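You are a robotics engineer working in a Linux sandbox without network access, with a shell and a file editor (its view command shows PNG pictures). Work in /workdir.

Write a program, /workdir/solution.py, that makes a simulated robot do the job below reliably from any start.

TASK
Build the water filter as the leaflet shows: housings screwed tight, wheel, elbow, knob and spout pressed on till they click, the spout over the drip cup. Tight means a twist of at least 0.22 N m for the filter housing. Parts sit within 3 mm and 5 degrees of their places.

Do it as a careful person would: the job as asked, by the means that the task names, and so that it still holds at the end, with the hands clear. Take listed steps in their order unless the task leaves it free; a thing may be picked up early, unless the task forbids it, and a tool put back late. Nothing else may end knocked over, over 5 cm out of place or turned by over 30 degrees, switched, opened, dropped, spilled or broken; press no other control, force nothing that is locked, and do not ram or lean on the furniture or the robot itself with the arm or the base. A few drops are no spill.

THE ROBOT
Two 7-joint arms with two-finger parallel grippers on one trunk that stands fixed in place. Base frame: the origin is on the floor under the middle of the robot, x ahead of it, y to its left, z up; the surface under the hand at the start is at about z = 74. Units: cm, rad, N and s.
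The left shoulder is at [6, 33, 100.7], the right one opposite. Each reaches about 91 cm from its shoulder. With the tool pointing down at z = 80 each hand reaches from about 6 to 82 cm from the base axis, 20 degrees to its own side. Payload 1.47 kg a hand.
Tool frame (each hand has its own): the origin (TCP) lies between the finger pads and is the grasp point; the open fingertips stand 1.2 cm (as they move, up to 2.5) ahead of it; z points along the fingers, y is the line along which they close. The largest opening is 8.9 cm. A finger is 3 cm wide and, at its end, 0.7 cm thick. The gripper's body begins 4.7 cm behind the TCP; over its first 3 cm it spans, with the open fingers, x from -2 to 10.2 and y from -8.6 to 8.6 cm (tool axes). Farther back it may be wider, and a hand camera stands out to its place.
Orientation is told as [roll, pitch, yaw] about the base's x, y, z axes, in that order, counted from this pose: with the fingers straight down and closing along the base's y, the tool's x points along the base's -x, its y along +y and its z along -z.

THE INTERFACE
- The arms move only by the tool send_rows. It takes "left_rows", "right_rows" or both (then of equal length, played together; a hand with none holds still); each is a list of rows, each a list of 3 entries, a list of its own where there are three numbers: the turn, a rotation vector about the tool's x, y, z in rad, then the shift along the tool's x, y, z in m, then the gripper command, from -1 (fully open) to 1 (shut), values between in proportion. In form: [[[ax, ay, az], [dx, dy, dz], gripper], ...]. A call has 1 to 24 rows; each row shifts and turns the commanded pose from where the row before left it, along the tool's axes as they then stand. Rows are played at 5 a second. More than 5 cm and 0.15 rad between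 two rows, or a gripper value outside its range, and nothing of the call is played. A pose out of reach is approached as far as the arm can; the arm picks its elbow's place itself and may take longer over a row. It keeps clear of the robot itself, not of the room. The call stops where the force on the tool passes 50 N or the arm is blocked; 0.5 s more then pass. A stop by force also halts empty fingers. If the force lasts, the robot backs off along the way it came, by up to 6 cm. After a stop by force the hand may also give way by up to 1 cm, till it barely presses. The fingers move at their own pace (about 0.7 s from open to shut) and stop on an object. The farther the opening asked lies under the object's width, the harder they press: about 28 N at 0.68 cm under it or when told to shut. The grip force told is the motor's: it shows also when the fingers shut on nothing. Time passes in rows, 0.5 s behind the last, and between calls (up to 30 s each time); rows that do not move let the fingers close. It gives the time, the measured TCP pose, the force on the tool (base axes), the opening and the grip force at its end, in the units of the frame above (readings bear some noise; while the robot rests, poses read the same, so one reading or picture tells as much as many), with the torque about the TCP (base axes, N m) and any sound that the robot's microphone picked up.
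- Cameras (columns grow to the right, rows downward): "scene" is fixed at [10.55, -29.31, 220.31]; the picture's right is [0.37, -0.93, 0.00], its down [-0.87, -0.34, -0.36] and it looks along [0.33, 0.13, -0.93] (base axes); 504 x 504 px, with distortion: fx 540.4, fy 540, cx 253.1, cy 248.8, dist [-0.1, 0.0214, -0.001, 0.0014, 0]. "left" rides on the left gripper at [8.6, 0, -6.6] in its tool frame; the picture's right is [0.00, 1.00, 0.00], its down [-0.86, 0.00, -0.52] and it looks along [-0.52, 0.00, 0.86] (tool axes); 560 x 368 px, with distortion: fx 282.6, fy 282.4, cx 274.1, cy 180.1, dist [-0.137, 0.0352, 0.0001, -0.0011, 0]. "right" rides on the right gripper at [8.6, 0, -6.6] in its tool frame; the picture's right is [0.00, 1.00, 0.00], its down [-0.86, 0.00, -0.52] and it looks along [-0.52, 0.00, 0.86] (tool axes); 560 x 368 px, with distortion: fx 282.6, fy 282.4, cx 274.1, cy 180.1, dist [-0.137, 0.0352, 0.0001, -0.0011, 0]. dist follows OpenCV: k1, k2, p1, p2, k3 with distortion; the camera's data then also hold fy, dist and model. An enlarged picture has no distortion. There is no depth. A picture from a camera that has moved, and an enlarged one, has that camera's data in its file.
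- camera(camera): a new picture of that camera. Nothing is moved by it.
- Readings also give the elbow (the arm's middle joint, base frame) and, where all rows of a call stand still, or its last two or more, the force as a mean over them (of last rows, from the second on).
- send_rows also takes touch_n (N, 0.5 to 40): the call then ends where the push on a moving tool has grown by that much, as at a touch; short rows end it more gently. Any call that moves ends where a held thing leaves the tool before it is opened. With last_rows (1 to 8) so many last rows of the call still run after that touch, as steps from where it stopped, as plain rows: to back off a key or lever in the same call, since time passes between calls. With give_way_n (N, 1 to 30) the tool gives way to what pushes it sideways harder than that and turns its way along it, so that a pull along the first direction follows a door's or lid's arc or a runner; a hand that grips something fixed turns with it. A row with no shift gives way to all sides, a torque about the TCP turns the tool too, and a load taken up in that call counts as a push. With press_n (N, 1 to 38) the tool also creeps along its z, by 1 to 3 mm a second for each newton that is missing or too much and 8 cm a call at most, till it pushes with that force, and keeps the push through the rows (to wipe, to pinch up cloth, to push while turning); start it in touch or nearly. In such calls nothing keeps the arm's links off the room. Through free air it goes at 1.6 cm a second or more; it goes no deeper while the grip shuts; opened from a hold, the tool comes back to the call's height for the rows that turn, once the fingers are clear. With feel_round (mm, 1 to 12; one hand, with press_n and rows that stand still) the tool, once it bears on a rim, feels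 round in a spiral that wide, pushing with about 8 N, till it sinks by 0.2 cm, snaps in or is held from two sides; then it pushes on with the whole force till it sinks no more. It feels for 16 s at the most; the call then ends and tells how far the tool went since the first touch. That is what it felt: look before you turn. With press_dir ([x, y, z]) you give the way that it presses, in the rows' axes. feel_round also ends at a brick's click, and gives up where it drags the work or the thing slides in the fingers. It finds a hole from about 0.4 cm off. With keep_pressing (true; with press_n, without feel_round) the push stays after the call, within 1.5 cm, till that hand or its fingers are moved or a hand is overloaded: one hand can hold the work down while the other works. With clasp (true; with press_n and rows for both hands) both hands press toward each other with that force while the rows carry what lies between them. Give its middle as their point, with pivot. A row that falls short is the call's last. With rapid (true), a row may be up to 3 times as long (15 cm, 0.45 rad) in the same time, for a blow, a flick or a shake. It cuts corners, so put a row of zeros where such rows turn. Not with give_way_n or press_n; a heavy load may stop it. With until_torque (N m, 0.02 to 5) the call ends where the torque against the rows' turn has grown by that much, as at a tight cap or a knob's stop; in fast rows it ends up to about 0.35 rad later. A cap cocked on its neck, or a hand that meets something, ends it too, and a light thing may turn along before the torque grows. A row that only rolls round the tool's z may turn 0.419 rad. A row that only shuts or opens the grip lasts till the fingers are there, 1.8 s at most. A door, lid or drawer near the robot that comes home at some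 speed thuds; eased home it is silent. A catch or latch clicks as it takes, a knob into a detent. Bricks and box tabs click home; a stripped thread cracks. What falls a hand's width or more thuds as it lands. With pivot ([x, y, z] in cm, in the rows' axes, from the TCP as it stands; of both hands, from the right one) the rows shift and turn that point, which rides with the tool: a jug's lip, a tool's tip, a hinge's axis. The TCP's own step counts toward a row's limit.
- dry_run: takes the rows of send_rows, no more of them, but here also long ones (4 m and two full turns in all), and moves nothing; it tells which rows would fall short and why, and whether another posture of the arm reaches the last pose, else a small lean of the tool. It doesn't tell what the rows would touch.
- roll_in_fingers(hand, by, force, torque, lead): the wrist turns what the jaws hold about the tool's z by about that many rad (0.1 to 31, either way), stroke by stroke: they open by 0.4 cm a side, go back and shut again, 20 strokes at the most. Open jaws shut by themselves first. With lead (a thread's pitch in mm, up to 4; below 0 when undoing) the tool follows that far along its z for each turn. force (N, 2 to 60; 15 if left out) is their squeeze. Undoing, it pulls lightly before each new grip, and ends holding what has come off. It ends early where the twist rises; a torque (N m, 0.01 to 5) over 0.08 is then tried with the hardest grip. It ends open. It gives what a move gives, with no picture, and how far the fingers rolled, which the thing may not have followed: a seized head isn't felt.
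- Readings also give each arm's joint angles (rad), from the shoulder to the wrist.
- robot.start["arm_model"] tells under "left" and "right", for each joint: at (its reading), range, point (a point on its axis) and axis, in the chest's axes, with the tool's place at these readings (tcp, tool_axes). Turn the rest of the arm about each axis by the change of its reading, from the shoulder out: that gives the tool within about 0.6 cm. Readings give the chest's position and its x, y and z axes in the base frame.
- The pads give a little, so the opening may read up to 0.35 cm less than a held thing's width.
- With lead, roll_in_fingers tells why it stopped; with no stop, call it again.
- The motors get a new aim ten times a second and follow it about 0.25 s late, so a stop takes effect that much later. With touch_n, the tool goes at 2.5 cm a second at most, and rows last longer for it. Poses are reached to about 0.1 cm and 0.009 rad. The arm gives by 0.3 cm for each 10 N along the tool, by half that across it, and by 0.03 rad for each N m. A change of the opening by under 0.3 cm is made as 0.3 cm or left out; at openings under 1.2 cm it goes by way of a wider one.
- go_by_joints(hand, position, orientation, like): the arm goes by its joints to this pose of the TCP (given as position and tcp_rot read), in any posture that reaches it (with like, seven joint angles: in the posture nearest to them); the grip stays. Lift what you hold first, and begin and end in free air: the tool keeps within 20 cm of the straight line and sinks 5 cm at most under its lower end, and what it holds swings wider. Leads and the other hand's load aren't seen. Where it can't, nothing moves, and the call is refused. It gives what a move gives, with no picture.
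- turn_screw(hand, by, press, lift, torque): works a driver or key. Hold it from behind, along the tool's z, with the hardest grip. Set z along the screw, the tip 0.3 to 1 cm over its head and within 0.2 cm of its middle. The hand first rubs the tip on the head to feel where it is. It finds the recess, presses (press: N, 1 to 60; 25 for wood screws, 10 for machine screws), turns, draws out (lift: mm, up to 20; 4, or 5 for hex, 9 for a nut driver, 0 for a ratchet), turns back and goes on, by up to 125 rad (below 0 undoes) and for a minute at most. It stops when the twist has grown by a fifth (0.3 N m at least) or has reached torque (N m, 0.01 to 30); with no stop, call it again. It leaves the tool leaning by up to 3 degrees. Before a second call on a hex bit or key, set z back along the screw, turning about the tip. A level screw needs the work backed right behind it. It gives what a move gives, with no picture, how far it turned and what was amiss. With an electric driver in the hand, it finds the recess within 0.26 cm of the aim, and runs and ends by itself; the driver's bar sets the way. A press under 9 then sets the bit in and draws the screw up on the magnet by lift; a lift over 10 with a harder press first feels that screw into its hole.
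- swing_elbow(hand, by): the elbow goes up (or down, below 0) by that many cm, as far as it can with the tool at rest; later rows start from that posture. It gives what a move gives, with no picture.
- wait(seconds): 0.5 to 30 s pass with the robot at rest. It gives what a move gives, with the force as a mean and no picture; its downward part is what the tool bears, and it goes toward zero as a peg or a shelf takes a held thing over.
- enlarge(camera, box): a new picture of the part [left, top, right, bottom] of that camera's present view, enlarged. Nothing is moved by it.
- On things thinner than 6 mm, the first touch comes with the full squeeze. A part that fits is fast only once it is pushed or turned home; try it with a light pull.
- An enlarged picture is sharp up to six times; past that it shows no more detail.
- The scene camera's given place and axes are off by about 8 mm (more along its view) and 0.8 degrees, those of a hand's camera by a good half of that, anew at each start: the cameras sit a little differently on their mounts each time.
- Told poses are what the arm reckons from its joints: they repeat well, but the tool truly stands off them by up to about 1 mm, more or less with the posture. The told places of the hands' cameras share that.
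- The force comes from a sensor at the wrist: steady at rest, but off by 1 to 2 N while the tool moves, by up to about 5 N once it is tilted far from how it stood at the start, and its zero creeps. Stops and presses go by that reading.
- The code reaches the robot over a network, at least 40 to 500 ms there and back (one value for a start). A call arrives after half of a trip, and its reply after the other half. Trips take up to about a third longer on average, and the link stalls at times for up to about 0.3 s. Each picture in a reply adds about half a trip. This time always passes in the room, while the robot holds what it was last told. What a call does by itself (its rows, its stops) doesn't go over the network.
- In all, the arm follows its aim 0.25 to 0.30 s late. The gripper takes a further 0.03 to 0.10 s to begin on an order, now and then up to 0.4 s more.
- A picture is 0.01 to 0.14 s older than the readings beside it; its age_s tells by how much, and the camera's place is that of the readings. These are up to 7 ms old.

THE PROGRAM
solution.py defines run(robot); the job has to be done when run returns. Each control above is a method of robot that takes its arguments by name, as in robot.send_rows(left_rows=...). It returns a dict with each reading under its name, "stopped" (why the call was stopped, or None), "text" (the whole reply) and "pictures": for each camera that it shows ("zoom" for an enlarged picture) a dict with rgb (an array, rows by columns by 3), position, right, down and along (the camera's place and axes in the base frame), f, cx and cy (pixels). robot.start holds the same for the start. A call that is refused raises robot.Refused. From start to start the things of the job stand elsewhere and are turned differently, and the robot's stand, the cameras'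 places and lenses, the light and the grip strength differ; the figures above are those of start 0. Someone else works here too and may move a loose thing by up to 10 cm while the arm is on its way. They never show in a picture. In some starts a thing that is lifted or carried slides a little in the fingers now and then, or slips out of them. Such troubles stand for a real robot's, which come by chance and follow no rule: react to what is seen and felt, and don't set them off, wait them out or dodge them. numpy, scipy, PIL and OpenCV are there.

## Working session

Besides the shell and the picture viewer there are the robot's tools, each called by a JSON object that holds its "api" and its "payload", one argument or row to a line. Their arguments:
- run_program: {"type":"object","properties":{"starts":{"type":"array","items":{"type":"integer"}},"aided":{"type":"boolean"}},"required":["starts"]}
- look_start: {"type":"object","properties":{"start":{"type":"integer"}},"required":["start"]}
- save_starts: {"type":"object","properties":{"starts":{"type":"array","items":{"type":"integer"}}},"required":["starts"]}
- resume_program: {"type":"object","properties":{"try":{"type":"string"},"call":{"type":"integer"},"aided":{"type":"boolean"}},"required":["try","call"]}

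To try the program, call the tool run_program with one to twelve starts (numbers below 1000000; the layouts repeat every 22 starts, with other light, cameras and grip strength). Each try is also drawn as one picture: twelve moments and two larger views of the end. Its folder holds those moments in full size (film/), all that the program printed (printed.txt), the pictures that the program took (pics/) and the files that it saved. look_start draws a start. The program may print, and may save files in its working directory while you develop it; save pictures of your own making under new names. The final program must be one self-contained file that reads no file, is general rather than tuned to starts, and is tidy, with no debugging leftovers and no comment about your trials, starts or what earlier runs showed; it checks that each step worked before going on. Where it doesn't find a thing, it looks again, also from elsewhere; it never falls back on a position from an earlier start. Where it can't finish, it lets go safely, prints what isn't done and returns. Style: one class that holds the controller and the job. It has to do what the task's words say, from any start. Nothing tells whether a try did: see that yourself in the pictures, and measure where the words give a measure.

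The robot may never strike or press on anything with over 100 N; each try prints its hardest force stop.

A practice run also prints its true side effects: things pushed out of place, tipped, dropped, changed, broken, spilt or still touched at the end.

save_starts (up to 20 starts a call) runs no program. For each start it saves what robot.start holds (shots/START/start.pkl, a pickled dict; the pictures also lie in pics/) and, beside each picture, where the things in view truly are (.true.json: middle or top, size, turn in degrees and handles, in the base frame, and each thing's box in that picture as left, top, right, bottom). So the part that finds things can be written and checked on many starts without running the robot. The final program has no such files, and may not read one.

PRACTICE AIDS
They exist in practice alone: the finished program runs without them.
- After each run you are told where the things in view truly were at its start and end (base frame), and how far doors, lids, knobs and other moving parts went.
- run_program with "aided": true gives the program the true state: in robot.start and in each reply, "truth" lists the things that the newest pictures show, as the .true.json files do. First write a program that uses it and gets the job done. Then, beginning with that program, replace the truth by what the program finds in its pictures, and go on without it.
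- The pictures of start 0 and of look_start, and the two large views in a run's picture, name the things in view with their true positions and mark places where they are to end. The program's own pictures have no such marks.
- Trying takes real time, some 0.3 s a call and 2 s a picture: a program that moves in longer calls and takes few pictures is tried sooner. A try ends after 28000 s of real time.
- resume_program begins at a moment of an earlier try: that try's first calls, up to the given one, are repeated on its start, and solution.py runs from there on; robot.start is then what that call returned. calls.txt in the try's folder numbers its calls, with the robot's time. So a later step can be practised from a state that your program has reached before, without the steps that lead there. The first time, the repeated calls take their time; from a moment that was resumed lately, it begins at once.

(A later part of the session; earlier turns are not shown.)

```bash
cd /workdir && ls && wc -l src/* dev/*.py && cat mk.sh && cat src/a_geometry.py
```

```text
__pycache__
dev
lst.py
mk.sh
mk0.sh
pics
runs
shots
solution.py
src
start0
v
  208 src/a_geometry.py
   76 src/b_parts.py
  383 src/c_vision.py
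  194 src/d_planning.py
  128 src/e_robot.py
   58 dev/base0.py
   12 dev/cam.py
   44 dev/dbg.py
   15 dev/e1.py
   20 dev/e2.py
   29 dev/e3.py
   30 dev/e4.py
   37 dev/kin.py
   50 dev/lib.py
    8 dev/m1.py
   17 dev/m2.py
    7 dev/m2b.py
   27 dev/m3.py
   36 dev/m4.py
   46 dev/meas.py
   15 dev/mont.py
   30 dev/ov.py
   16 dev/t1.py
   12 dev/t2.py
   14 dev/t3.py
   30 dev/t4.py
    9 dev/t5.py
   21 dev/t6.py
   11 dev/t7.py
   18 dev/t8.py
    7 dev/t9.py
   13 dev/x1.py
 1621 total
cat src/[a-h]_*.py dev/dbg.py $1 > solution.py; python -m py_compile solution.py
"""Builds the water filter kit as its leaflet shows, with two arms and their hand cameras.

Lengths are in cm, angles in rad, forces in N. A pose is a 4 x 4 matrix. A part's own frame has
its origin under the part and z along its axis.
"""
from collections import namedtuple
from functools import cache
from types import SimpleNamespace

import cv2
import numpy as np
from scipy.spatial.transform import Rotation

X, Y, Z = np.eye(3)
TABLE = 74.0
HANDS = ("left", "right")
FINGERS_DOWN = np.diag([-1.0, 1.0, -1.0])
WIDEST = 8.88
CROSSING = 20
STILL = (np.zeros(3), np.zeros(3))
EIGHTHS = np.arange(8) * np.pi / 4


# ---------------------------------------------------------------- poses

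def unit(v):
    return v / np.maximum(np.linalg.norm(v, axis=-1, keepdims=True), 1e-9)


def turn(vector):
    return cv2.Rodrigues(np.array(vector, float))[0]


def turn_vector(matrix):
    return Rotation.from_matrix(matrix).as_rotvec()


def pose(place=(0, 0, 0), axes=np.eye(3)):
    result = np.eye(4)
    result[:3, :3], result[:3, 3] = axes, place
    return result


def yawed(place, yaw):
    return pose(place, turn(Z * yaw))


def twisted(twist):
    return pose(twist[:3], turn(twist[3:]))


def inverse(frame):
    return pose(-frame[:3, 3] @ frame[:3, :3], frame[:3, :3].T)


def carry(frame, points):
    return np.asarray(points, float) @ frame[:3, :3].T + frame[:3, 3]


def shifted(frame, shift):
    return pose(shift) @ frame


def axes_along(z, y_hint=Y):
    """Right-handed axes with the given z, and y as near to the hint as it can be."""
    z = unit(np.array(z, float))
    x = np.cross(y_hint, z)
    x = unit(x if np.linalg.norm(x) > 1e-6 else np.cross(Z, z) + np.cross(X, z))
    return np.column_stack([x, np.cross(z, x), z])


def heading(vector):
    return np.arctan2(vector[1], vector[0])


def angle_between(a, b):
    return np.arccos(np.clip(unit(np.array(a, float)) @ unit(np.array(b, float)), -1, 1))


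# ---------------------------------------------------------------- shapes

Solid = namedtuple("Solid", "frame half bore is_round has_rims")


def tube(low, high, radius, bore=0.0, at=(0, 0, 0), along=Z, has_rims=True):
    axes = axes_along(along)
    return Solid(pose(np.array(at) + axes[:, 2] * (low + high) / 2, axes),
                 np.array([radius, radius, (high - low) / 2]), bore, True, has_rims)


def box(low, high, frame=np.eye(4)):
    low, high = np.array(low, float), np.array(high, float)
    return Solid(frame @ pose((low + high) / 2), (high - low) / 2, 0.0, False, True)


def shape_of(solids):
    """Packs solids into arrays."""
    frames, half, bore, is_round, _ = (np.array(column) for column in zip(*solids))
    return SimpleNamespace(solids=solids, frames=frames, half=half, bore=bore, is_round=is_round, creases={})


def creases(shape, spacing):
    """Points and tangents along a shape's rims and corners."""
    points, tangents = [], []
    for frame, half, bore, is_round, has_rims in shape.solids:
        if is_round:
            for radius in (r for r in (half[0], bore) if r and has_rims):
                a = np.linspace(0, 2 * np.pi, max(12, int(2 * np.pi * radius / spacing)), False)
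                for z in (-half[2], half[2]):
                    points.append(carry(frame, np.c_[radius * np.cos(a), radius * np.sin(a), z + 0 * a]))
                    tangents.append(np.c_[-np.sin(a), np.cos(a), 0 * a] @ frame[:3, :3].T)
            continue
        for axis in range(3):
            steps = np.arange(0.3 - half[axis], half[axis] - 0.2, spacing * 2)
            for signs in ((1, 1), (1, -1), (-1, 1), (-1, -1)):
                line = np.tile(np.insert(signs, axis, 0) * half, (len(steps), 1))
                line[:, axis] = steps
                points.append(carry(frame, line))
                tangents.append(np.tile(frame[:3, axis], (len(steps), 1)))
    return np.vstack(points), np.vstack(tangents)


def limbs(shape, eye, spacing):
    """Points and tangents along the lines where round solids turn away from the eye."""
    points, tangents = [np.empty((0, 3))], [np.empty((0, 3))]
    for frame, half, _, is_round, _ in shape.solids:
        local = (eye - frame[:3, 3]) @ frame[:3, :3]
        distance = np.hypot(local[0], local[1])
        z = np.arange(0.12 - half[2], half[2] - 0.1, spacing)
        if is_round and distance > 1.2 * half[0]:
            for side in (-1, 1):
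                a = heading(local) + side * np.arccos(half[0] / distance)
                points.append(carry(frame, np.c_[half[0] * np.cos(a) + 0 * z, half[0] * np.sin(a) + 0 * z, z]))
                tangents.append(np.tile(frame[:3, 2], (len(z), 1)))
    return np.vstack(points), np.vstack(tangents)


def hidden(shape, points, eye, grow=-0.03):
    """Which points the shape hides from the eye; all in the shape's frame."""
    axes, middles = shape.frames[:, :3, :3], shape.frames[:, None, :3, 3]
    start = (points - middles) @ axes
    way = (eye - points) @ axes + 1e-12
    half = shape.half[:, None] + grow
    first, second = (-half - start) / way, (half - start) / way
    near = np.minimum(first, second).max(-1).clip(0)
    far = np.maximum(first, second).min(-1).clip(None, 1)
    a = (way[..., :2] ** 2).sum(-1)
    b = (way * start)[..., :2].sum(-1)
    c = (start[..., :2] ** 2).sum(-1)

    def within(radius):
        root = np.sqrt((b * b - a * (c - radius ** 2)).clip(0))
        return (-b - root) / a, (root - b) / a

    enter, leave = within(half[..., 0])
    is_round = shape.is_round[:, None]
    near, far = np.where(is_round, np.maximum(near, enter), near), np.where(is_round, np.minimum(far, leave), far)
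    enter, leave = within(shape.bore[:, None] - grow)
    through_bore = (shape.bore[:, None] > 0) & (enter <= near) & (far <= leave)
    return ((near < far) & ~through_bore).any(0)


def distance_to(shape, points):
    """Signed distance from each point to the shape, with its bores taken as filled."""
    local = np.abs((points - shape.frames[:, None, :3, 3]) @ shape.frames[:, :3, :3])
    beyond = local - shape.half[:, None]
    radial = np.hypot(local[..., 0], local[..., 1]) - shape.half[:, None, 0]
    beyond[shape.is_round, :, 0] = radial[shape.is_round]
    beyond[shape.is_round, :, 1] = -1e3
    return (np.linalg.norm(beyond.clip(0), axis=-1) + beyond.max(-1).clip(None, 0)).min(0)


def skin(shape, spacing):
    """Points spread over a shape's outside."""
    points = []
    for frame, half, bore, is_round, _ in shape.solids:
        x, y, z = (np.linspace(-h, h, int(2 * h / spacing) + 2) for h in half)
        if is_round:
            radii = np.linspace(half[0], bore, int((half[0] - bore) / spacing) + 2)
            rings = [(half[0], level) for level in z] + [(r, level) for r in radii[1:] for level in z[[0, -1]]]
            for radius, level in rings:
                a = np.linspace(0, 2 * np.pi, int(2 * np.pi * radius / spacing) + 1, False)
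                points.append(carry(frame, np.c_[radius * np.cos(a), radius * np.sin(a), level + 0 * a]))
        else:
            grid = np.stack(np.meshgrid(x, y, z), -1).reshape(-1, 3)
            points.append(carry(frame, grid[(np.abs(grid) > np.array(half) - 1e-6).any(1)]))
    return np.vstack(points)


def fingertip(gap):
    """How far the fingertips stand ahead of the TCP; they swing on an arc."""
    return np.sqrt(5.5 ** 2 - (gap / 2 - 0.9) ** 2) - 3.0


def fingers(gap):
    """The solids of both fingers and their links, in the tool's frame."""
    tip, pad = fingertip(gap), gap / 2
    return [solid for side in (np.eye(4), yawed((0, 0, 0), np.pi)) for solid in (
        box((-1.55, pad, tip - 1.2), (1.55, pad + 0.7, tip), side),
        box((-1.55, pad, tip - 4.3), (1.55, pad + 1.3, tip - 1.2), side),
        box((-1.3, pad, tip - 5.2), (1.3, pad + 2.0, tip - 4.0), side),
        box((-1.3, pad, tip - 6.4), (1.3, pad + 3.6, tip - 5.2), side),
        box((-0.8, pad, tip - 9.5), (0.8, 5.8 + 0.33 * gap, tip - 6.4), side))]


HAND_BODY = [box((-2.4, -5.3, -8), (2.4, 5.3, -4.7)), box((-3.6, -5.3, -15), (3.6, 5.3, -8)),
             box((-5.7, -2.2, -12.2), (-3, 2.2, -8.2)), box((7.3, -1.5, -10.3), (11.2, 1.5, -6.5)),
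             box((3, -0.6, -13), (8, 0.6, -9)), tube(-19, -15, 5.4)]
```

```bash
cd /workdir && cat src/b_parts.py
```

```text
# ---------------------------------------------------------------- the kit

COLOURS = {  # brightness, warmth and greenness beside the table's wood: means, then spreads
    "wood": ((-0.1, 0.03, 0.0), (0.7, 0.17, 0.06)), "white": ((0.4, -0.5, -0.04), (0.35, 0.18, 0.06)),
    "grey": ((-0.3, -0.6, -0.05), (0.35, 0.15, 0.06)), "black": ((-1.05, -0.48, -0.05), (0.4, 0.2, 0.08)),
    "glass": ((0.05, -0.72, -0.03), (0.3, 0.18, 0.06)), "chrome": ((0.1, -0.48, -0.04), (0.7, 0.22, 0.07)),
    "blue": ((-0.4, -1.42, -0.1), (0.5, 0.35, 0.12)), "red": ((-0.25, 0.4, -0.36), (0.5, 0.3, 0.14)),
    "orange": ((-0.25, 0.48, -0.1), (0.5, 0.2, 0.07)), "yellow": ((0.0, 0.65, 0.3), (0.5, 0.35, 0.14)),
    "green": ((-0.5, -0.8, 0.45), (0.5, 0.35, 0.2))}


def hold(width, top, floors, spins=(0.0,), middle=(0, 0, 0), cost=0.0):
    """A place for the jaws: its width, its top, and the heights the fingers may reach down to."""
    return SimpleNamespace(width=width, top=top, floors=floors, spins=spins, middle=middle, cost=cost)


def kind(name, holds=(), symmetry=24, rests=(), raised=0.0, **solids):
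    """A kind of thing. Its solids come by colour; rests are the turns it may lie in besides upright."""
    shape = shape_of([solid for group in solids.values() for solid in group])
    coats = [skin(shape_of(group), 0.2) for group in solids.values()]
    tints = np.repeat([list(COLOURS).index(colour) for colour in solids], [len(coat) for coat in coats])
    order = np.random.default_rng(0).permutation(len(tints))
    shape.skin, shape.tints = np.vstack(coats)[order], tints[order]
    tilts = [np.eye(3)] + [turn(np.radians(rest)) for rest in rests]
    rests = [pose(-Z * (shape.skin @ tilt[2]).min(), tilt) for tilt in tilts] + [pose(Z * raised)] * (raised > 0)
    return SimpleNamespace(name=name, shape=shape, holds=holds, symmetry=symmetry, rests=rests, grasps=None)


def bend(middle, radius, first, last, thickness):
    """A pipe's bend in the y-z plane, as short tubes."""
    angles = np.linspace(first, last, 5)
    knots = middle + radius * np.c_[0 * angles, np.cos(angles), np.sin(angles)]
    return [tube(0, np.linalg.norm(b - a), thickness, at=a, along=b - a, has_rims=False) for a, b in zip(knots, knots[1:])]


STAGES = [np.array([x, 0.67, 0]) for x in (-10.95, -2.55, 5.85)]
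INLET, OUTLET = np.array([-16.41, 0.67, 0]), np.array([13.73, 2.07, 0])
VALVE, HOLDER = np.array([16.17, -2.77, 0]), np.array([13.74, -8.455, 0])
SIDE, OTHER_SIDE, OVER = (0, 90, 0), (0, -90, 0), (0, 180, 0)

BASE = kind("base", symmetry=1,
            white=[box((-18, -4.74, 0.3), (18, 4.74, 2.8)), tube(2.8, 4.75, 1.1, 0.62, OUTLET),
                   tube(2.8, 4.4, 1.01, 0.51, INLET), tube(0.3, 1.44, 3.44, 2.98, HOLDER),
                   tube(0.3, 0.7, 2.98, at=HOLDER), *(tube(2.8, 4.35, 2.27, 1.95, at) for at in STAGES)],
            blue=[tube(2.8, 4.6, 0.62, at=at) for at in STAGES],
            chrome=[tube(2.8, 3.2, 0.87, at=VALVE), tube(3.2, 4.33, 0.39, at=VALVE)])
RING = kind("sealing ring", [hold(5.56, 0.5, (0.0,))], raised=1.22, red=[tube(0, 0.48, 2.78, 2.33)])
SEDIMENT, CARBON, MINERAL = (
    kind(f"{name} cartridge", [hold(3.56, 7.0, (4.4, 2.4))], rests=[SIDE], **{colour: [tube(0, 7, 1.78, 0.63)]})
    for name, colour in (("sediment", "white"), ("carbon", "black"), ("mineral", "orange")))
CAP = kind("cartridge cap", [hold(1.38, 2.15, (1.1,)), hold(4.32, 1.0, (0.25,), cost=1.0)],
           blue=[tube(0, 1, 2.16), tube(1, 2.15, 0.69)])
HOUSING = kind("filter housing", [hold(5.52, 9.25, (7.1,)), hold(5.38, 7.0, (3.6,), cost=1.0)], rests=[SIDE],
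               glass=[tube(0, 7, 2.69)], white=[tube(7, 9.25, 2.76), tube(9.25, 10.75, 0.6)])
BAR = kind("top bar", [hold(2.62, 2.75, (1.2,), np.arange(12) * np.pi / 6)], symmetry=2,
           blue=[tube(0, 2.75, 1.31, 0.63), *(solid for side in (-1, 1) for solid in (
               tube(0, 1.15, 1.3, 0.63, X * side * 8.4), box((side * 4.2 - 3.1, -0.79, 0.1), (side * 4.2 + 3.1, 0.79, 1.06))))])
KNOB = kind("knob", [hold(2.36, 2.15, (0.5,))], rests=[SIDE], green=[tube(0, 2.15, 1.18)])
WHEEL = kind("wheel", [hold(3.24, 2.17, (1.15,))], rests=[SIDE, OVER], yellow=[tube(0, 1.05, 0.6), tube(1.05, 2.17, 1.62)])
ELBOW = kind("elbow", [hold(1.83, 3.5, (1.6,), (np.pi / 2, -np.pi / 2)),
                          hold(3.3, 3.3, (1.6, 1.0, 0.4), (0, np.pi), (0, 0.74, 0), 0.5)],
             symmetry=1, rests=[SIDE, OTHER_SIDE],
             grey=[tube(0, 1.25, 0.5), tube(1.25, 3.5, 0.915), tube(0.6, 2.05, 0.64, at=Z * 2.67, along=Y),
                   tube(2.05, 2.39, 0.75, at=Z * 2.67, along=Y)])
COLLAR = kind("spout collar", [hold(3.5, 1.4, (0.25,))], chrome=[tube(0, 1.3, 1.75, 1.15), tube(1.3, 1.95, 1.4, 1.15)])
CUP = kind("drip cup", [hold(5.86, 2.17, (0.9,))], grey=[tube(0, 2.17, 2.93, 2.6), tube(0, 0.3, 2.6)])
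GRID = kind("drip grid", [hold(5.14, 2.55, (1.9, 0.5))], chrome=[tube(0, 2.55, 2.57)])
SPOUT = kind("spout", [hold(1.2, 12.0, (9.0,), (np.pi / 2, -np.pi / 2))], symmetry=1, raised=0.9,
             chrome=[tube(0, 1.5, 0.6), tube(1.5, 2.0, 1.3), tube(2.0, 9.7, 0.6, has_rims=False),
                     *bend(np.array([0, -3, 9.7]), 3, 0, np.pi / 2, 0.6),
                     tube(3, 7.5, 0.6, at=Z * 12.7, along=-Y, has_rims=False),
                     *bend(np.array([0, -7.5, 9.7]), 3, np.pi / 2, np.pi, 0.6),
                     tube(8.1, 9.7, 0.6, at=Y * -10.5, has_rims=False)])
del ELBOW.rests[0], SPOUT.rests[0]
```

```bash
cd /workdir && cat src/c_vision.py
```

```text
# ---------------------------------------------------------------- pictures

def camera_of(picture):
    axes = np.column_stack([picture["right"], picture["down"], picture["along"]])
    return pose(picture["position"], Rotation.from_matrix(axes).as_matrix())


def tones_of(rgb):
    return np.log(np.float32(rgb) + 8) @ np.float32([[1 / 3, 1, -0.5], [1 / 3, 0, 1], [1 / 3, -1, -0.5]])


def lens_of(picture, tool):
    """A hand camera: its told place, its error there, and how like each colour its pixel values are."""
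    tones = tones_of(picture["rgb"][::3, ::3].reshape(-1, 3))
    wood = np.median(tones[tones[:, 1] > np.percentile(tones[:, 1], 90) - 0.25], 0)
    tones = tones_of(np.indices((64, 64, 64)).reshape(3, -1).T * 4 + 1.5) - wood
    likeness = [np.exp(-0.5 * np.square((tones - mean) / deviation).sum(1)) for mean, deviation in COLOURS.values()]
    return SimpleNamespace(told=inverse(tool) @ camera_of(picture), error=np.zeros(6),
                           likeness=np.uint8(255 * np.column_stack(likeness)))


def view_of(picture, lens, tool, gap):
    """A picture with its told camera pose, its edge field and the part that the fingers leave clear."""
    logs = np.log(cv2.GaussianBlur(picture["rgb"].astype(np.float32), (0, 0), 1.0) + 25)
    gx, gy = (cv2.Sobel(logs, cv2.CV_32F, dx, 1 - dx, scale=1 / 8) for dx in (1, 0))
    xx, xy, yy = ((a * b).mean(2) for a, b in ((gx, gx), (gx, gy), (gy, gy)))
    grain = np.float32(2.5 * np.median(xx + yy) + 1e-5)
    view = SimpleNamespace(rgb=cv2.GaussianBlur(picture["rgb"], (0, 0), 0.6), lens=lens, tool=tool, blockers=[],
                           edges=np.dstack([xx - yy, 2 * xy, xx + yy]) / grain, told=camera_of(picture),
                           dist=picture["dist"], focal=np.array([picture["f"], picture["fy"]]),
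                           middle=np.array([picture["cx"], picture["cy"]]), clear=np.ones(logs.shape[:2], np.uint8))
    view.clear = clear_of(view, [(shape_of(fingers(gap)), tool)])
    return view


def clear_of(view, placed):
    """The view's mask of clear pixels, less those that the placed shapes cover."""
    covered = np.zeros_like(view.clear)
    for shape, frame in placed:
        for solid in shape.solids:
            outline = pixels_of(view, carry(frame, skin(shape_of([solid]), solid.half.max() / 2)))
            outline = outline[np.abs(outline).max(1) < 2000].round().astype(np.int32)
            if len(outline):
                cv2.fillConvexPoly(covered, cv2.convexHull(outline), 1)
    return view.clear & cv2.erode(1 - covered, np.ones((7, 7)), borderValue=0)


def colours_at(view, pixels):
    """How like each of the colours the picture is at the pixels, from 0 to 255."""
    red, green, blue = np.moveaxis(sample(view.rgb, pixels).astype(np.int32) >> 2, -1, 0)
    return view.lens.likeness.take(red << 12 | green << 6 | blue, axis=0)


def camera_in(view):
    """Where the camera truly was, by what is known of its lens's place on the hand."""
    return view.told @ twisted(view.lens.error)


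def pixels_of(view, points, camera=None):
    """Where points show in a view; those that it cannot show are put far outside it."""
    local = carry(inverse(camera_in(view) if camera is None else camera), points)
    x, y = np.moveaxis(local[..., :2] / local[..., 2:].clip(1e-3), -1, 0).clip(-50, 50)
    r2 = x * x + y * y
    k1, k2, p1, p2, _ = view.dist
    gain = 1 + r2 * (k1 + k2 * r2)
    bent = np.stack([x * gain + 2 * p1 * x * y + p2 * (r2 + 2 * x * x),
                     y * gain + 2 * p2 * x * y + p1 * (r2 + 2 * y * y)], -1)
    return np.where((r2 < 2.5)[..., None], bent * view.focal + view.middle, -1e4)


def sample(image, pixels):
    grid = pixels.astype(np.float32)
    return cv2.remap(image, grid if grid.ndim == 3 else grid[None], None, cv2.INTER_LINEAR)


def unblocked(view, points):
    """Which points lie in the picture, with neither the fingers nor a known thing before them."""
    if not len(points):
        return np.zeros(0, bool)
    free = sample(view.clear, pixels_of(view, points))[0] > 0
    eye, middle = camera_in(view)[:3, 3], points.mean(0)
    sight = eye + np.linspace(0, 1, 30)[:, None] * (middle - eye)
    for shape, frame in view.blockers:
        back = inverse(frame)
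        if distance_to(shape, carry(back, sight)).min() < np.linalg.norm(points - middle, axis=1).max() + 1:
            free &= ~hidden(shape, carry(back, points), carry(back, eye), -0.08)
    return free


def visible_edges(view, shape, frame, spacing):
    """The shape's edges that this view should show: points, pixels and picture normals."""
    eye = carry(inverse(frame), camera_in(view)[:3, 3])
    if spacing not in shape.creases:
        shape.creases[spacing] = creases(shape, spacing)
    points, tangents = (np.vstack(pair) for pair in zip(shape.creases[spacing], limbs(shape, eye, spacing)))
    shown = ~hidden(shape, points, eye)
    points, tangents = carry(frame, points[shown]), tangents[shown] @ frame[:3, :3].T
    pixels = pixels_of(view, points)
    ahead = pixels_of(view, points + 0.01 * tangents) - pixels
    shown = unblocked(view, points)
    return points[shown], pixels[shown], unit(ahead[shown])[:, ::-1] * [1, -1]


def edge_strength(view, pixels, normals):
    """Contrast across the normals, and all contrast, in units of the picture's grain."""
    field = sample(view.edges, pixels)
    nx, ny = normals[:, :1], normals[:, 1:]
    return field[..., 0] * (nx * nx - ny * ny) + field[..., 1] * 2 * nx * ny, field[..., 2]


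def edge_agreement(view, pixels, normals):
    across, total = edge_strength(view, pixels, normals)
    return across / (total + 3)


def nudged(frame, twist, pivot):
    """The frame after a shift twist[:3] and a turn twist[3:] about the pivot."""
    return pose(pivot + twist[:3], turn(twist[3:])) @ pose(-pivot) @ frame


def fit_edges(views, shape, frame, freedoms, reach, spacing=0.25, lenses=()):
    """Moves a pose till the shape's edges lie on those in the views.

    freedoms are twists about the shape's middle, each as long as the pose may be off that way;
    reach is how far edges are sought. The places of the given lenses on their hands are fitted too.
    Returns the pose and the share of edge points that found an edge.
    """
    freedoms = np.reshape(freedoms, (-1, 6))
    start, pivot = frame, carry(frame, shape.frames[:, :3, 3].mean(0))
    own, play = len(freedoms), np.array([0.45] * 3 + [0.007] * 3)
    values = np.concatenate([np.zeros(own), *(lens.error / play for lens in lenses)])
    for width in reach * np.array([1, 0.5, 0.25, 0.12]):
        rows, offsets, strengths, scales = [], [], [], []
        for view in views:
            points, pixels, normals = visible_edges(view, shape, frame, spacing)
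            if len(points) < 5:
                continue
            scale = view.focal[0] / np.linalg.norm(points - camera_in(view)[:3, 3], axis=1).mean()
            moved = [pixels_of(view, carry(nudged(np.eye(4), 1e-3 * twist, pivot), points)) for twist in freedoms]
            moved += [pixels_of(view, points, camera_in(view) @ twisted(1e-3 * twist)) if lens is view.lens else pixels
                      for lens in lenses for twist in np.diag(play)]
            rows.append(np.stack([((m - pixels) * normals).sum(1) for m in moved], 1) * 1e3 / scale)
            steps = np.linspace(-1, 1, 41) * max(2.5 * width * scale, 4)
            across = edge_strength(view, pixels[:, None] + steps[:, None] * normals[:, None], normals)[0]
            before, peak, after = across[:, :-2], across[:, 1:-1], across[:, 2:]
            fine = 0.5 * (before - after) / np.minimum(before - 2 * peak + after, -1e-6)
            offsets.append((steps[1:-1] + fine.clip(-1, 1) * (steps[1] - steps[0])) / scale)
            strengths.append(np.where((peak > before) & (peak >= after), peak.clip(0) / (peak.clip(0) + 8), 0))
            scales.append(np.full((len(points), 1), max(width, 0.7 / scale, 0.03)))
        if not rows:
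            return start, 0.0
        rows, offsets, strengths, scales = (np.vstack(v) for v in (rows, offsets, strengths, scales))
        change = np.zeros_like(values)
        for _ in range(6):
            weights = strengths * np.exp(-0.5 * ((offsets - (rows @ change)[:, None]) / scales) ** 2)
            found = weights.max(1)
            goal = (weights ** 2 * offsets).sum(1) / ((weights ** 2).sum(1) + 1e-9)
            trust = found / (found + 0.25) / scales[:, 0] ** 2 * spacing / 2
            change = np.linalg.solve(rows.T @ (rows * trust[:, None]) + np.eye(len(values)),
                                     rows.T @ (goal * trust) - values)
        values += change
        frame = nudged(start, values[:own] @ freedoms, pivot)
        for lens, error in zip(lenses, values[own:].reshape(-1, 6)):
            lens.error = error * play
    return frame, found.mean()


def freedoms_of(shifts=(), turns=()):
    return [np.r_[s, 0, 0, 0] for s in shifts] + [np.r_[0, 0, 0, t] for t in turns]


# ---------------------------------------------------------------- finding things

MAP_LOW, MAP_CELL, MAP_SIZE = np.array([22.0, -72.0]), 0.4, (211, 341)
MAP_INDICES = np.moveaxis(np.indices(MAP_SIZE), 0, -1)
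MAP = MAP_LOW + MAP_CELL * MAP_INDICES


def from_above(view, height):
    """Where the map's cells show in the view, at a height over the table, and how steeply."""
    knots = np.insert(MAP[::5, ::5], 2, TABLE + height, -1)
    found = np.dstack([pixels_of(view, knots), unit(camera_in(view)[:3, 3] - knots)[..., 2]])
    found = sample(np.float32(found), MAP_INDICES[..., ::-1] / 5)
    return found[..., :2], found[..., 2]


def map_cells(points):
    cells = np.round((points[..., :2] - MAP_LOW) / MAP_CELL).astype(int).clip(0, np.subtract(MAP_SIZE, 1))
    return cells[..., 0], cells[..., 1]


def unexplained(view, things, room):
    """The view's mask of pixels that show neither fingers, nor known things, nor the room."""
    rows, columns = view.clear.shape
    pixels = np.moveaxis(np.mgrid[2:columns:4, 2:rows:4], 0, -1).swapaxes(0, 1)
    rays = cv2.undistortPoints(((pixels - view.middle) / view.focal).reshape(-1, 1, 2), np.eye(3), np.array(view.dist))
    camera = camera_in(view)
    rays = np.insert(rays.reshape(pixels.shape), 2, 1, -1) @ camera[:3, :3].T
    open_table = room[map_cells(camera[:3, 3] + rays * (TABLE - camera[2, 3]) / rays[..., 2:].clip(None, -0.01))] == 0
    open_table = cv2.resize(np.uint8(open_table), (columns, rows), interpolation=cv2.INTER_NEAREST)
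    return open_table & clear_of(view, [(thing.kind.shape, thing.frame) for thing in things])


def colour_maps(views, things, room):
    """A function that gives, for a height, the views' mean likeness of each map cell to each colour."""
    masks = [unexplained(view, things, room) for view in views]

    @cache
    def maps_at(height):
        total, weights = 0, 0.15
        for view, mask in zip(views, masks):
            pixels, steepness = from_above(view, height)
            weight = sample(mask, pixels) * steepness ** 3
            total, weights = total + colours_at(view, pixels) * weight[..., None], weights + weight
        return np.moveaxis(total / weights[..., None], -1, 0).astype(np.uint8, order="C")
    return maps_at


def template_of(kind, rest):
    """Points on a resting thing's top and underside, and points round it, with colours and weights."""
    points = carry(rest, kind.shape.skin)
    order = np.argsort(points[:, 2])
    low = points[:, :2].min(0) - 2
    cells = np.round((points[:, :2] - low) / 0.25).astype(int)
    top, bottom = np.full((2, *cells.max(0) + 9), -1)
    top[tuple(cells[order].T)], bottom[tuple(cells[order[::-1]].T)] = order, order[::-1]
    inside, outside = (0.25 * cv2.distanceTransform(np.uint8(mask), cv2.DIST_L2, 3) for mask in (top >= 0, top < 0))
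    shuffled, core = np.random.default_rng(0).permutation, inside >= min(0.45, inside.max())
    own = shuffled(np.r_[top[core], top[core], bottom[core]])[:int(14 + 1.2 * core.sum() ** 0.5)]
    around = low + 0.25 * shuffled(np.argwhere((outside > 0.7) & (outside < 1.3)))[:len(own)]
    return (np.vstack([points[own], np.c_[around, points[own, 2]]]), np.tile(kind.shape.tints[own], 2),
            np.repeat([1, -0.7], len(own)) / len(own))


def is_round(kind, frame):
    return kind.symmetry > 2 and abs(frame[2, 2]) > 0.99


def proposals(maps_at, kind, allowed):
    """For each spot where the colours fit a kind of thing, best first: its cell and likely poses."""
    scores, poses = [], []
    for rest in kind.rests:
        points, tints, weights = template_of(kind, rest)
        middle = points[weights > 0].mean(0) * [1, 1, 0]
        sector = 2 * np.pi / (kind.symmetry if rest[2, 2] > 0.99 else 1)
        step = np.clip(2.6 / np.ptp(points, axis=0).max(), 0.07, 0.4)
        for yaw in [0] if is_round(kind, rest) else np.arange(0, sector, step):
            placing = yawed((0, 0, 0), yaw) @ pose(-middle)
            corners = 60 - np.round(carry(placing, points)[:, :2] / MAP_CELL).astype(int)
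            score = np.zeros(np.add(MAP_SIZE, 120), np.float32)
            for (x, y), height, tint, weight in zip(corners, points[:, 2], tints, np.float32(weights)):
                score[x:x + MAP_SIZE[0], y:y + MAP_SIZE[1]] += maps_at(round(height))[tint] * weight
            scores.append(np.uint8(score[60:-60, 60:-60].clip(0)))
            poses.append(placing @ rest)
    scores = np.array(scores)
    best = cv2.blur(np.float32(scores.max(0)), (2, 2))
    peaks = np.argwhere((best == cv2.dilate(best, square(3))) & allowed & (best > 10))
    for x, y in sorted(peaks, key=lambda cell: -best[tuple(cell)]):
        chosen = []
        for index in np.argsort(-scores[:, max(x - 1, 0):x + 2, max(y - 1, 0):y + 2].max((1, 2)).astype(int)):
            frame = shifted(poses[index], (*MAP[x, y], TABLE))
            if len(chosen) < 8 and all(np.abs(frame - other)[:3].max() > 0.55 for other in chosen):
                chosen.append(frame)
        yield (x, y), chosen


def agreement(views, kind, frame):
    """How well the views bear out a thing at this pose, by its colours and its edges, from 0 to 1."""
    scores, weights = [], []
    for view in views:
        _, pixels, normals = visible_edges(view, kind.shape, frame, 0.3)
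        eye, points = carry(inverse(frame), camera_in(view)[:3, 3]), kind.shape.skin[:200]
        shown = np.flatnonzero(~hidden(kind.shape, points, eye) & unblocked(view, carry(frame, points)))
        if len(pixels) > 8 and len(shown) > 5:
            likeness = colours_at(view, pixels_of(view, carry(frame, points[shown])))[0]
            likeness = likeness[np.arange(len(shown)), kind.shape.tints[shown]]
            near = pixels[:, None] + np.array([-1, 0, 1])[:, None] * normals[:, None]
            scores.append([likeness.mean() / 255, edge_agreement(view, near, normals).max(1).mean()])
            weights.append(len(pixels) / np.linalg.norm(eye))
    colour, edges = np.average(scores, 0, weights) if scores else (0, 0)
    return min(colour / 0.35, 1) * edges


def best_views(views, frame, kind, count=3):
    """The views that show most of a thing, and from nearest."""
    points = carry(frame, kind.shape.skin[:30])
    worth = np.array([unblocked(view, points).mean() ** 2 / np.linalg.norm(view.told[:3, 3] - points[0]) for view in views])
    return [views[index] for index in np.argsort(-worth)[:count] if worth[index] > 0]


def square(size):
    return np.ones((2 * round(size / MAP_CELL / 2) + 1,) * 2, np.uint8)


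def bare_table(views, things=()):
    """Which map cells some view shows as wood, and which ones the things hide in all views."""
    wood, framed, seen = np.zeros((3, *MAP_SIZE), bool)
    for view in views:
        pixels, steepness = from_above(view, 0)
        clear = clear_of(view, [(thing.kind.shape, thing.frame) for thing in things])
        shown = (sample(view.clear, pixels) > 0) & (steepness > 0.45)
        wood |= shown & (colours_at(view, pixels)[..., 0] > 70)
        framed, seen = framed | shown, seen | shown & (sample(clear, pixels) > 0)
    return cv2.morphologyEx(np.uint8(wood), cv2.MORPH_OPEN, square(0.8)) > 0, framed & ~seen


def room_of(wood):
    """Heights over the table of the walls and of the leaflets that lean in front of the back wall."""
    broad = cv2.morphologyEx(np.uint8(wood), cv2.MORPH_OPEN, square(3)) > 0
    x, y = np.moveaxis(MAP, -1, 0)
    right = np.percentile(np.where(broad, y, 0).min(1)[broad.any(1)], 25)
    back = np.percentile(np.where(broad, x, 0).max(0)[broad.any(0)], 85)
    walls = (y < right) | (x > back)
    covered = cv2.morphologyEx(np.uint8(~wood & ~walls & (x > back - 24)), cv2.MORPH_OPEN, square(13)) > 0
    depth = np.cumsum(covered, 0) * MAP_CELL
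    return np.where(walls, 130, np.where(depth > 0, (1 + 3.0 * depth).clip(None, 34), 0))


def searched(views, kind, frame, shifts, turns):
    """The pose, among these small changes of it, at which the thing's edges are best borne out; and how well."""
    pivot = carry(frame, kind.shape.skin[:200].mean(0))
    scores, count = np.zeros((len(turns), len(shifts))) - 0.3 * np.linalg.norm(shifts, axis=1), 20
    for view in views:
        points, pixels, normals = visible_edges(view, kind.shape, frame, kind.shape.half.max() ** 0.5 / 4)
        if len(points) > 8:
            moves = pixels_of(view, points.mean(0) + shifts) - pixels_of(view, points.mean(0))
            count += len(points)
            for index, twist in enumerate(turns):
                turned = pixels_of(view, carry(nudged(np.eye(4), np.r_[0, 0, 0, twist], pivot), points))
                scores[index] += edge_agreement(view, turned[:, None] + moves, normals).sum(0)
    index, shift = np.unravel_index(scores.argmax(), scores.shape)
    return nudged(frame, np.r_[shifts[shift], turns[index]], pivot), scores.max() / count


def grid_of(reach, step, first=X, second=Y):
    steps = np.arange(-round(reach / step), round(reach / step) + 1) * step
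    return np.array([a * first + b * second for a in steps for b in steps if np.hypot(a, b) < reach + step / 2])


def settled(views, kind, frames, reach):
    """The pose, near one of these, at which a thing rests in the views; and how well they bear it out."""
    views, shifts = best_views(views, frames[0], kind), grid_of(reach, 0.25)
    step = min(0.8 / np.ptp(kind.shape.skin[:200], axis=0).max(), 0.14)
    rough = [searched(views, kind, frame, shifts, np.outer([0] if is_round(kind, frame) else range(-2, 3), Z * step))
             for frame in frames]
    fits = []
    for frame, _ in sorted(rough, key=lambda pair: -pair[1])[:2]:
        freedoms = freedoms_of([0.3 * X, 0.3 * Y], [] if is_round(kind, frame) else [Z * step])
        frame = fit_edges(views, kind.shape, frame, freedoms, 0.25, kind.shape.half.max() ** 0.5 / 6)[0]
        fits.append((frame, agreement(views, kind, frame)))
    return max(fits, key=lambda pair: pair[1])


def footprints(things, margin):
    """The map cells that the things stand over, or within the margin of."""
    covered = np.zeros(MAP_SIZE, np.uint8)
    for thing in things:
        covered[map_cells(carry(thing.frame, thing.kind.shape.skin))] = 1
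    return cv2.dilate(covered, square(2 * margin)) > 0


SURE, LIKELY = 0.5, 0.28


def find(views, maps_at, kind, count, allowed):
    """Up to count things of a kind that the views show, the surest first."""
    tried, taken = [], ~allowed
    for cell, frames in proposals(maps_at, kind, allowed):
        if taken[cell]:
            continue
        frame, score = settled(views, kind, frames, 1.25)
        tried.append(SimpleNamespace(kind=kind, frame=frame, score=score, cell=cell))
        if score > SURE:
            taken = taken | footprints(tried[-1:], 1.2)
        if sum(thing.score > SURE for thing in tried) == count or len(tried) == 2 * count + 5:
            break
    found = []
    for thing in sorted(tried, key=lambda thing: -thing.score):
        if thing.score > LIKELY and not (footprints([thing], 0) & footprints(found, 0)).sum() > 20:
            found.append(thing)
    return found[:count]
```

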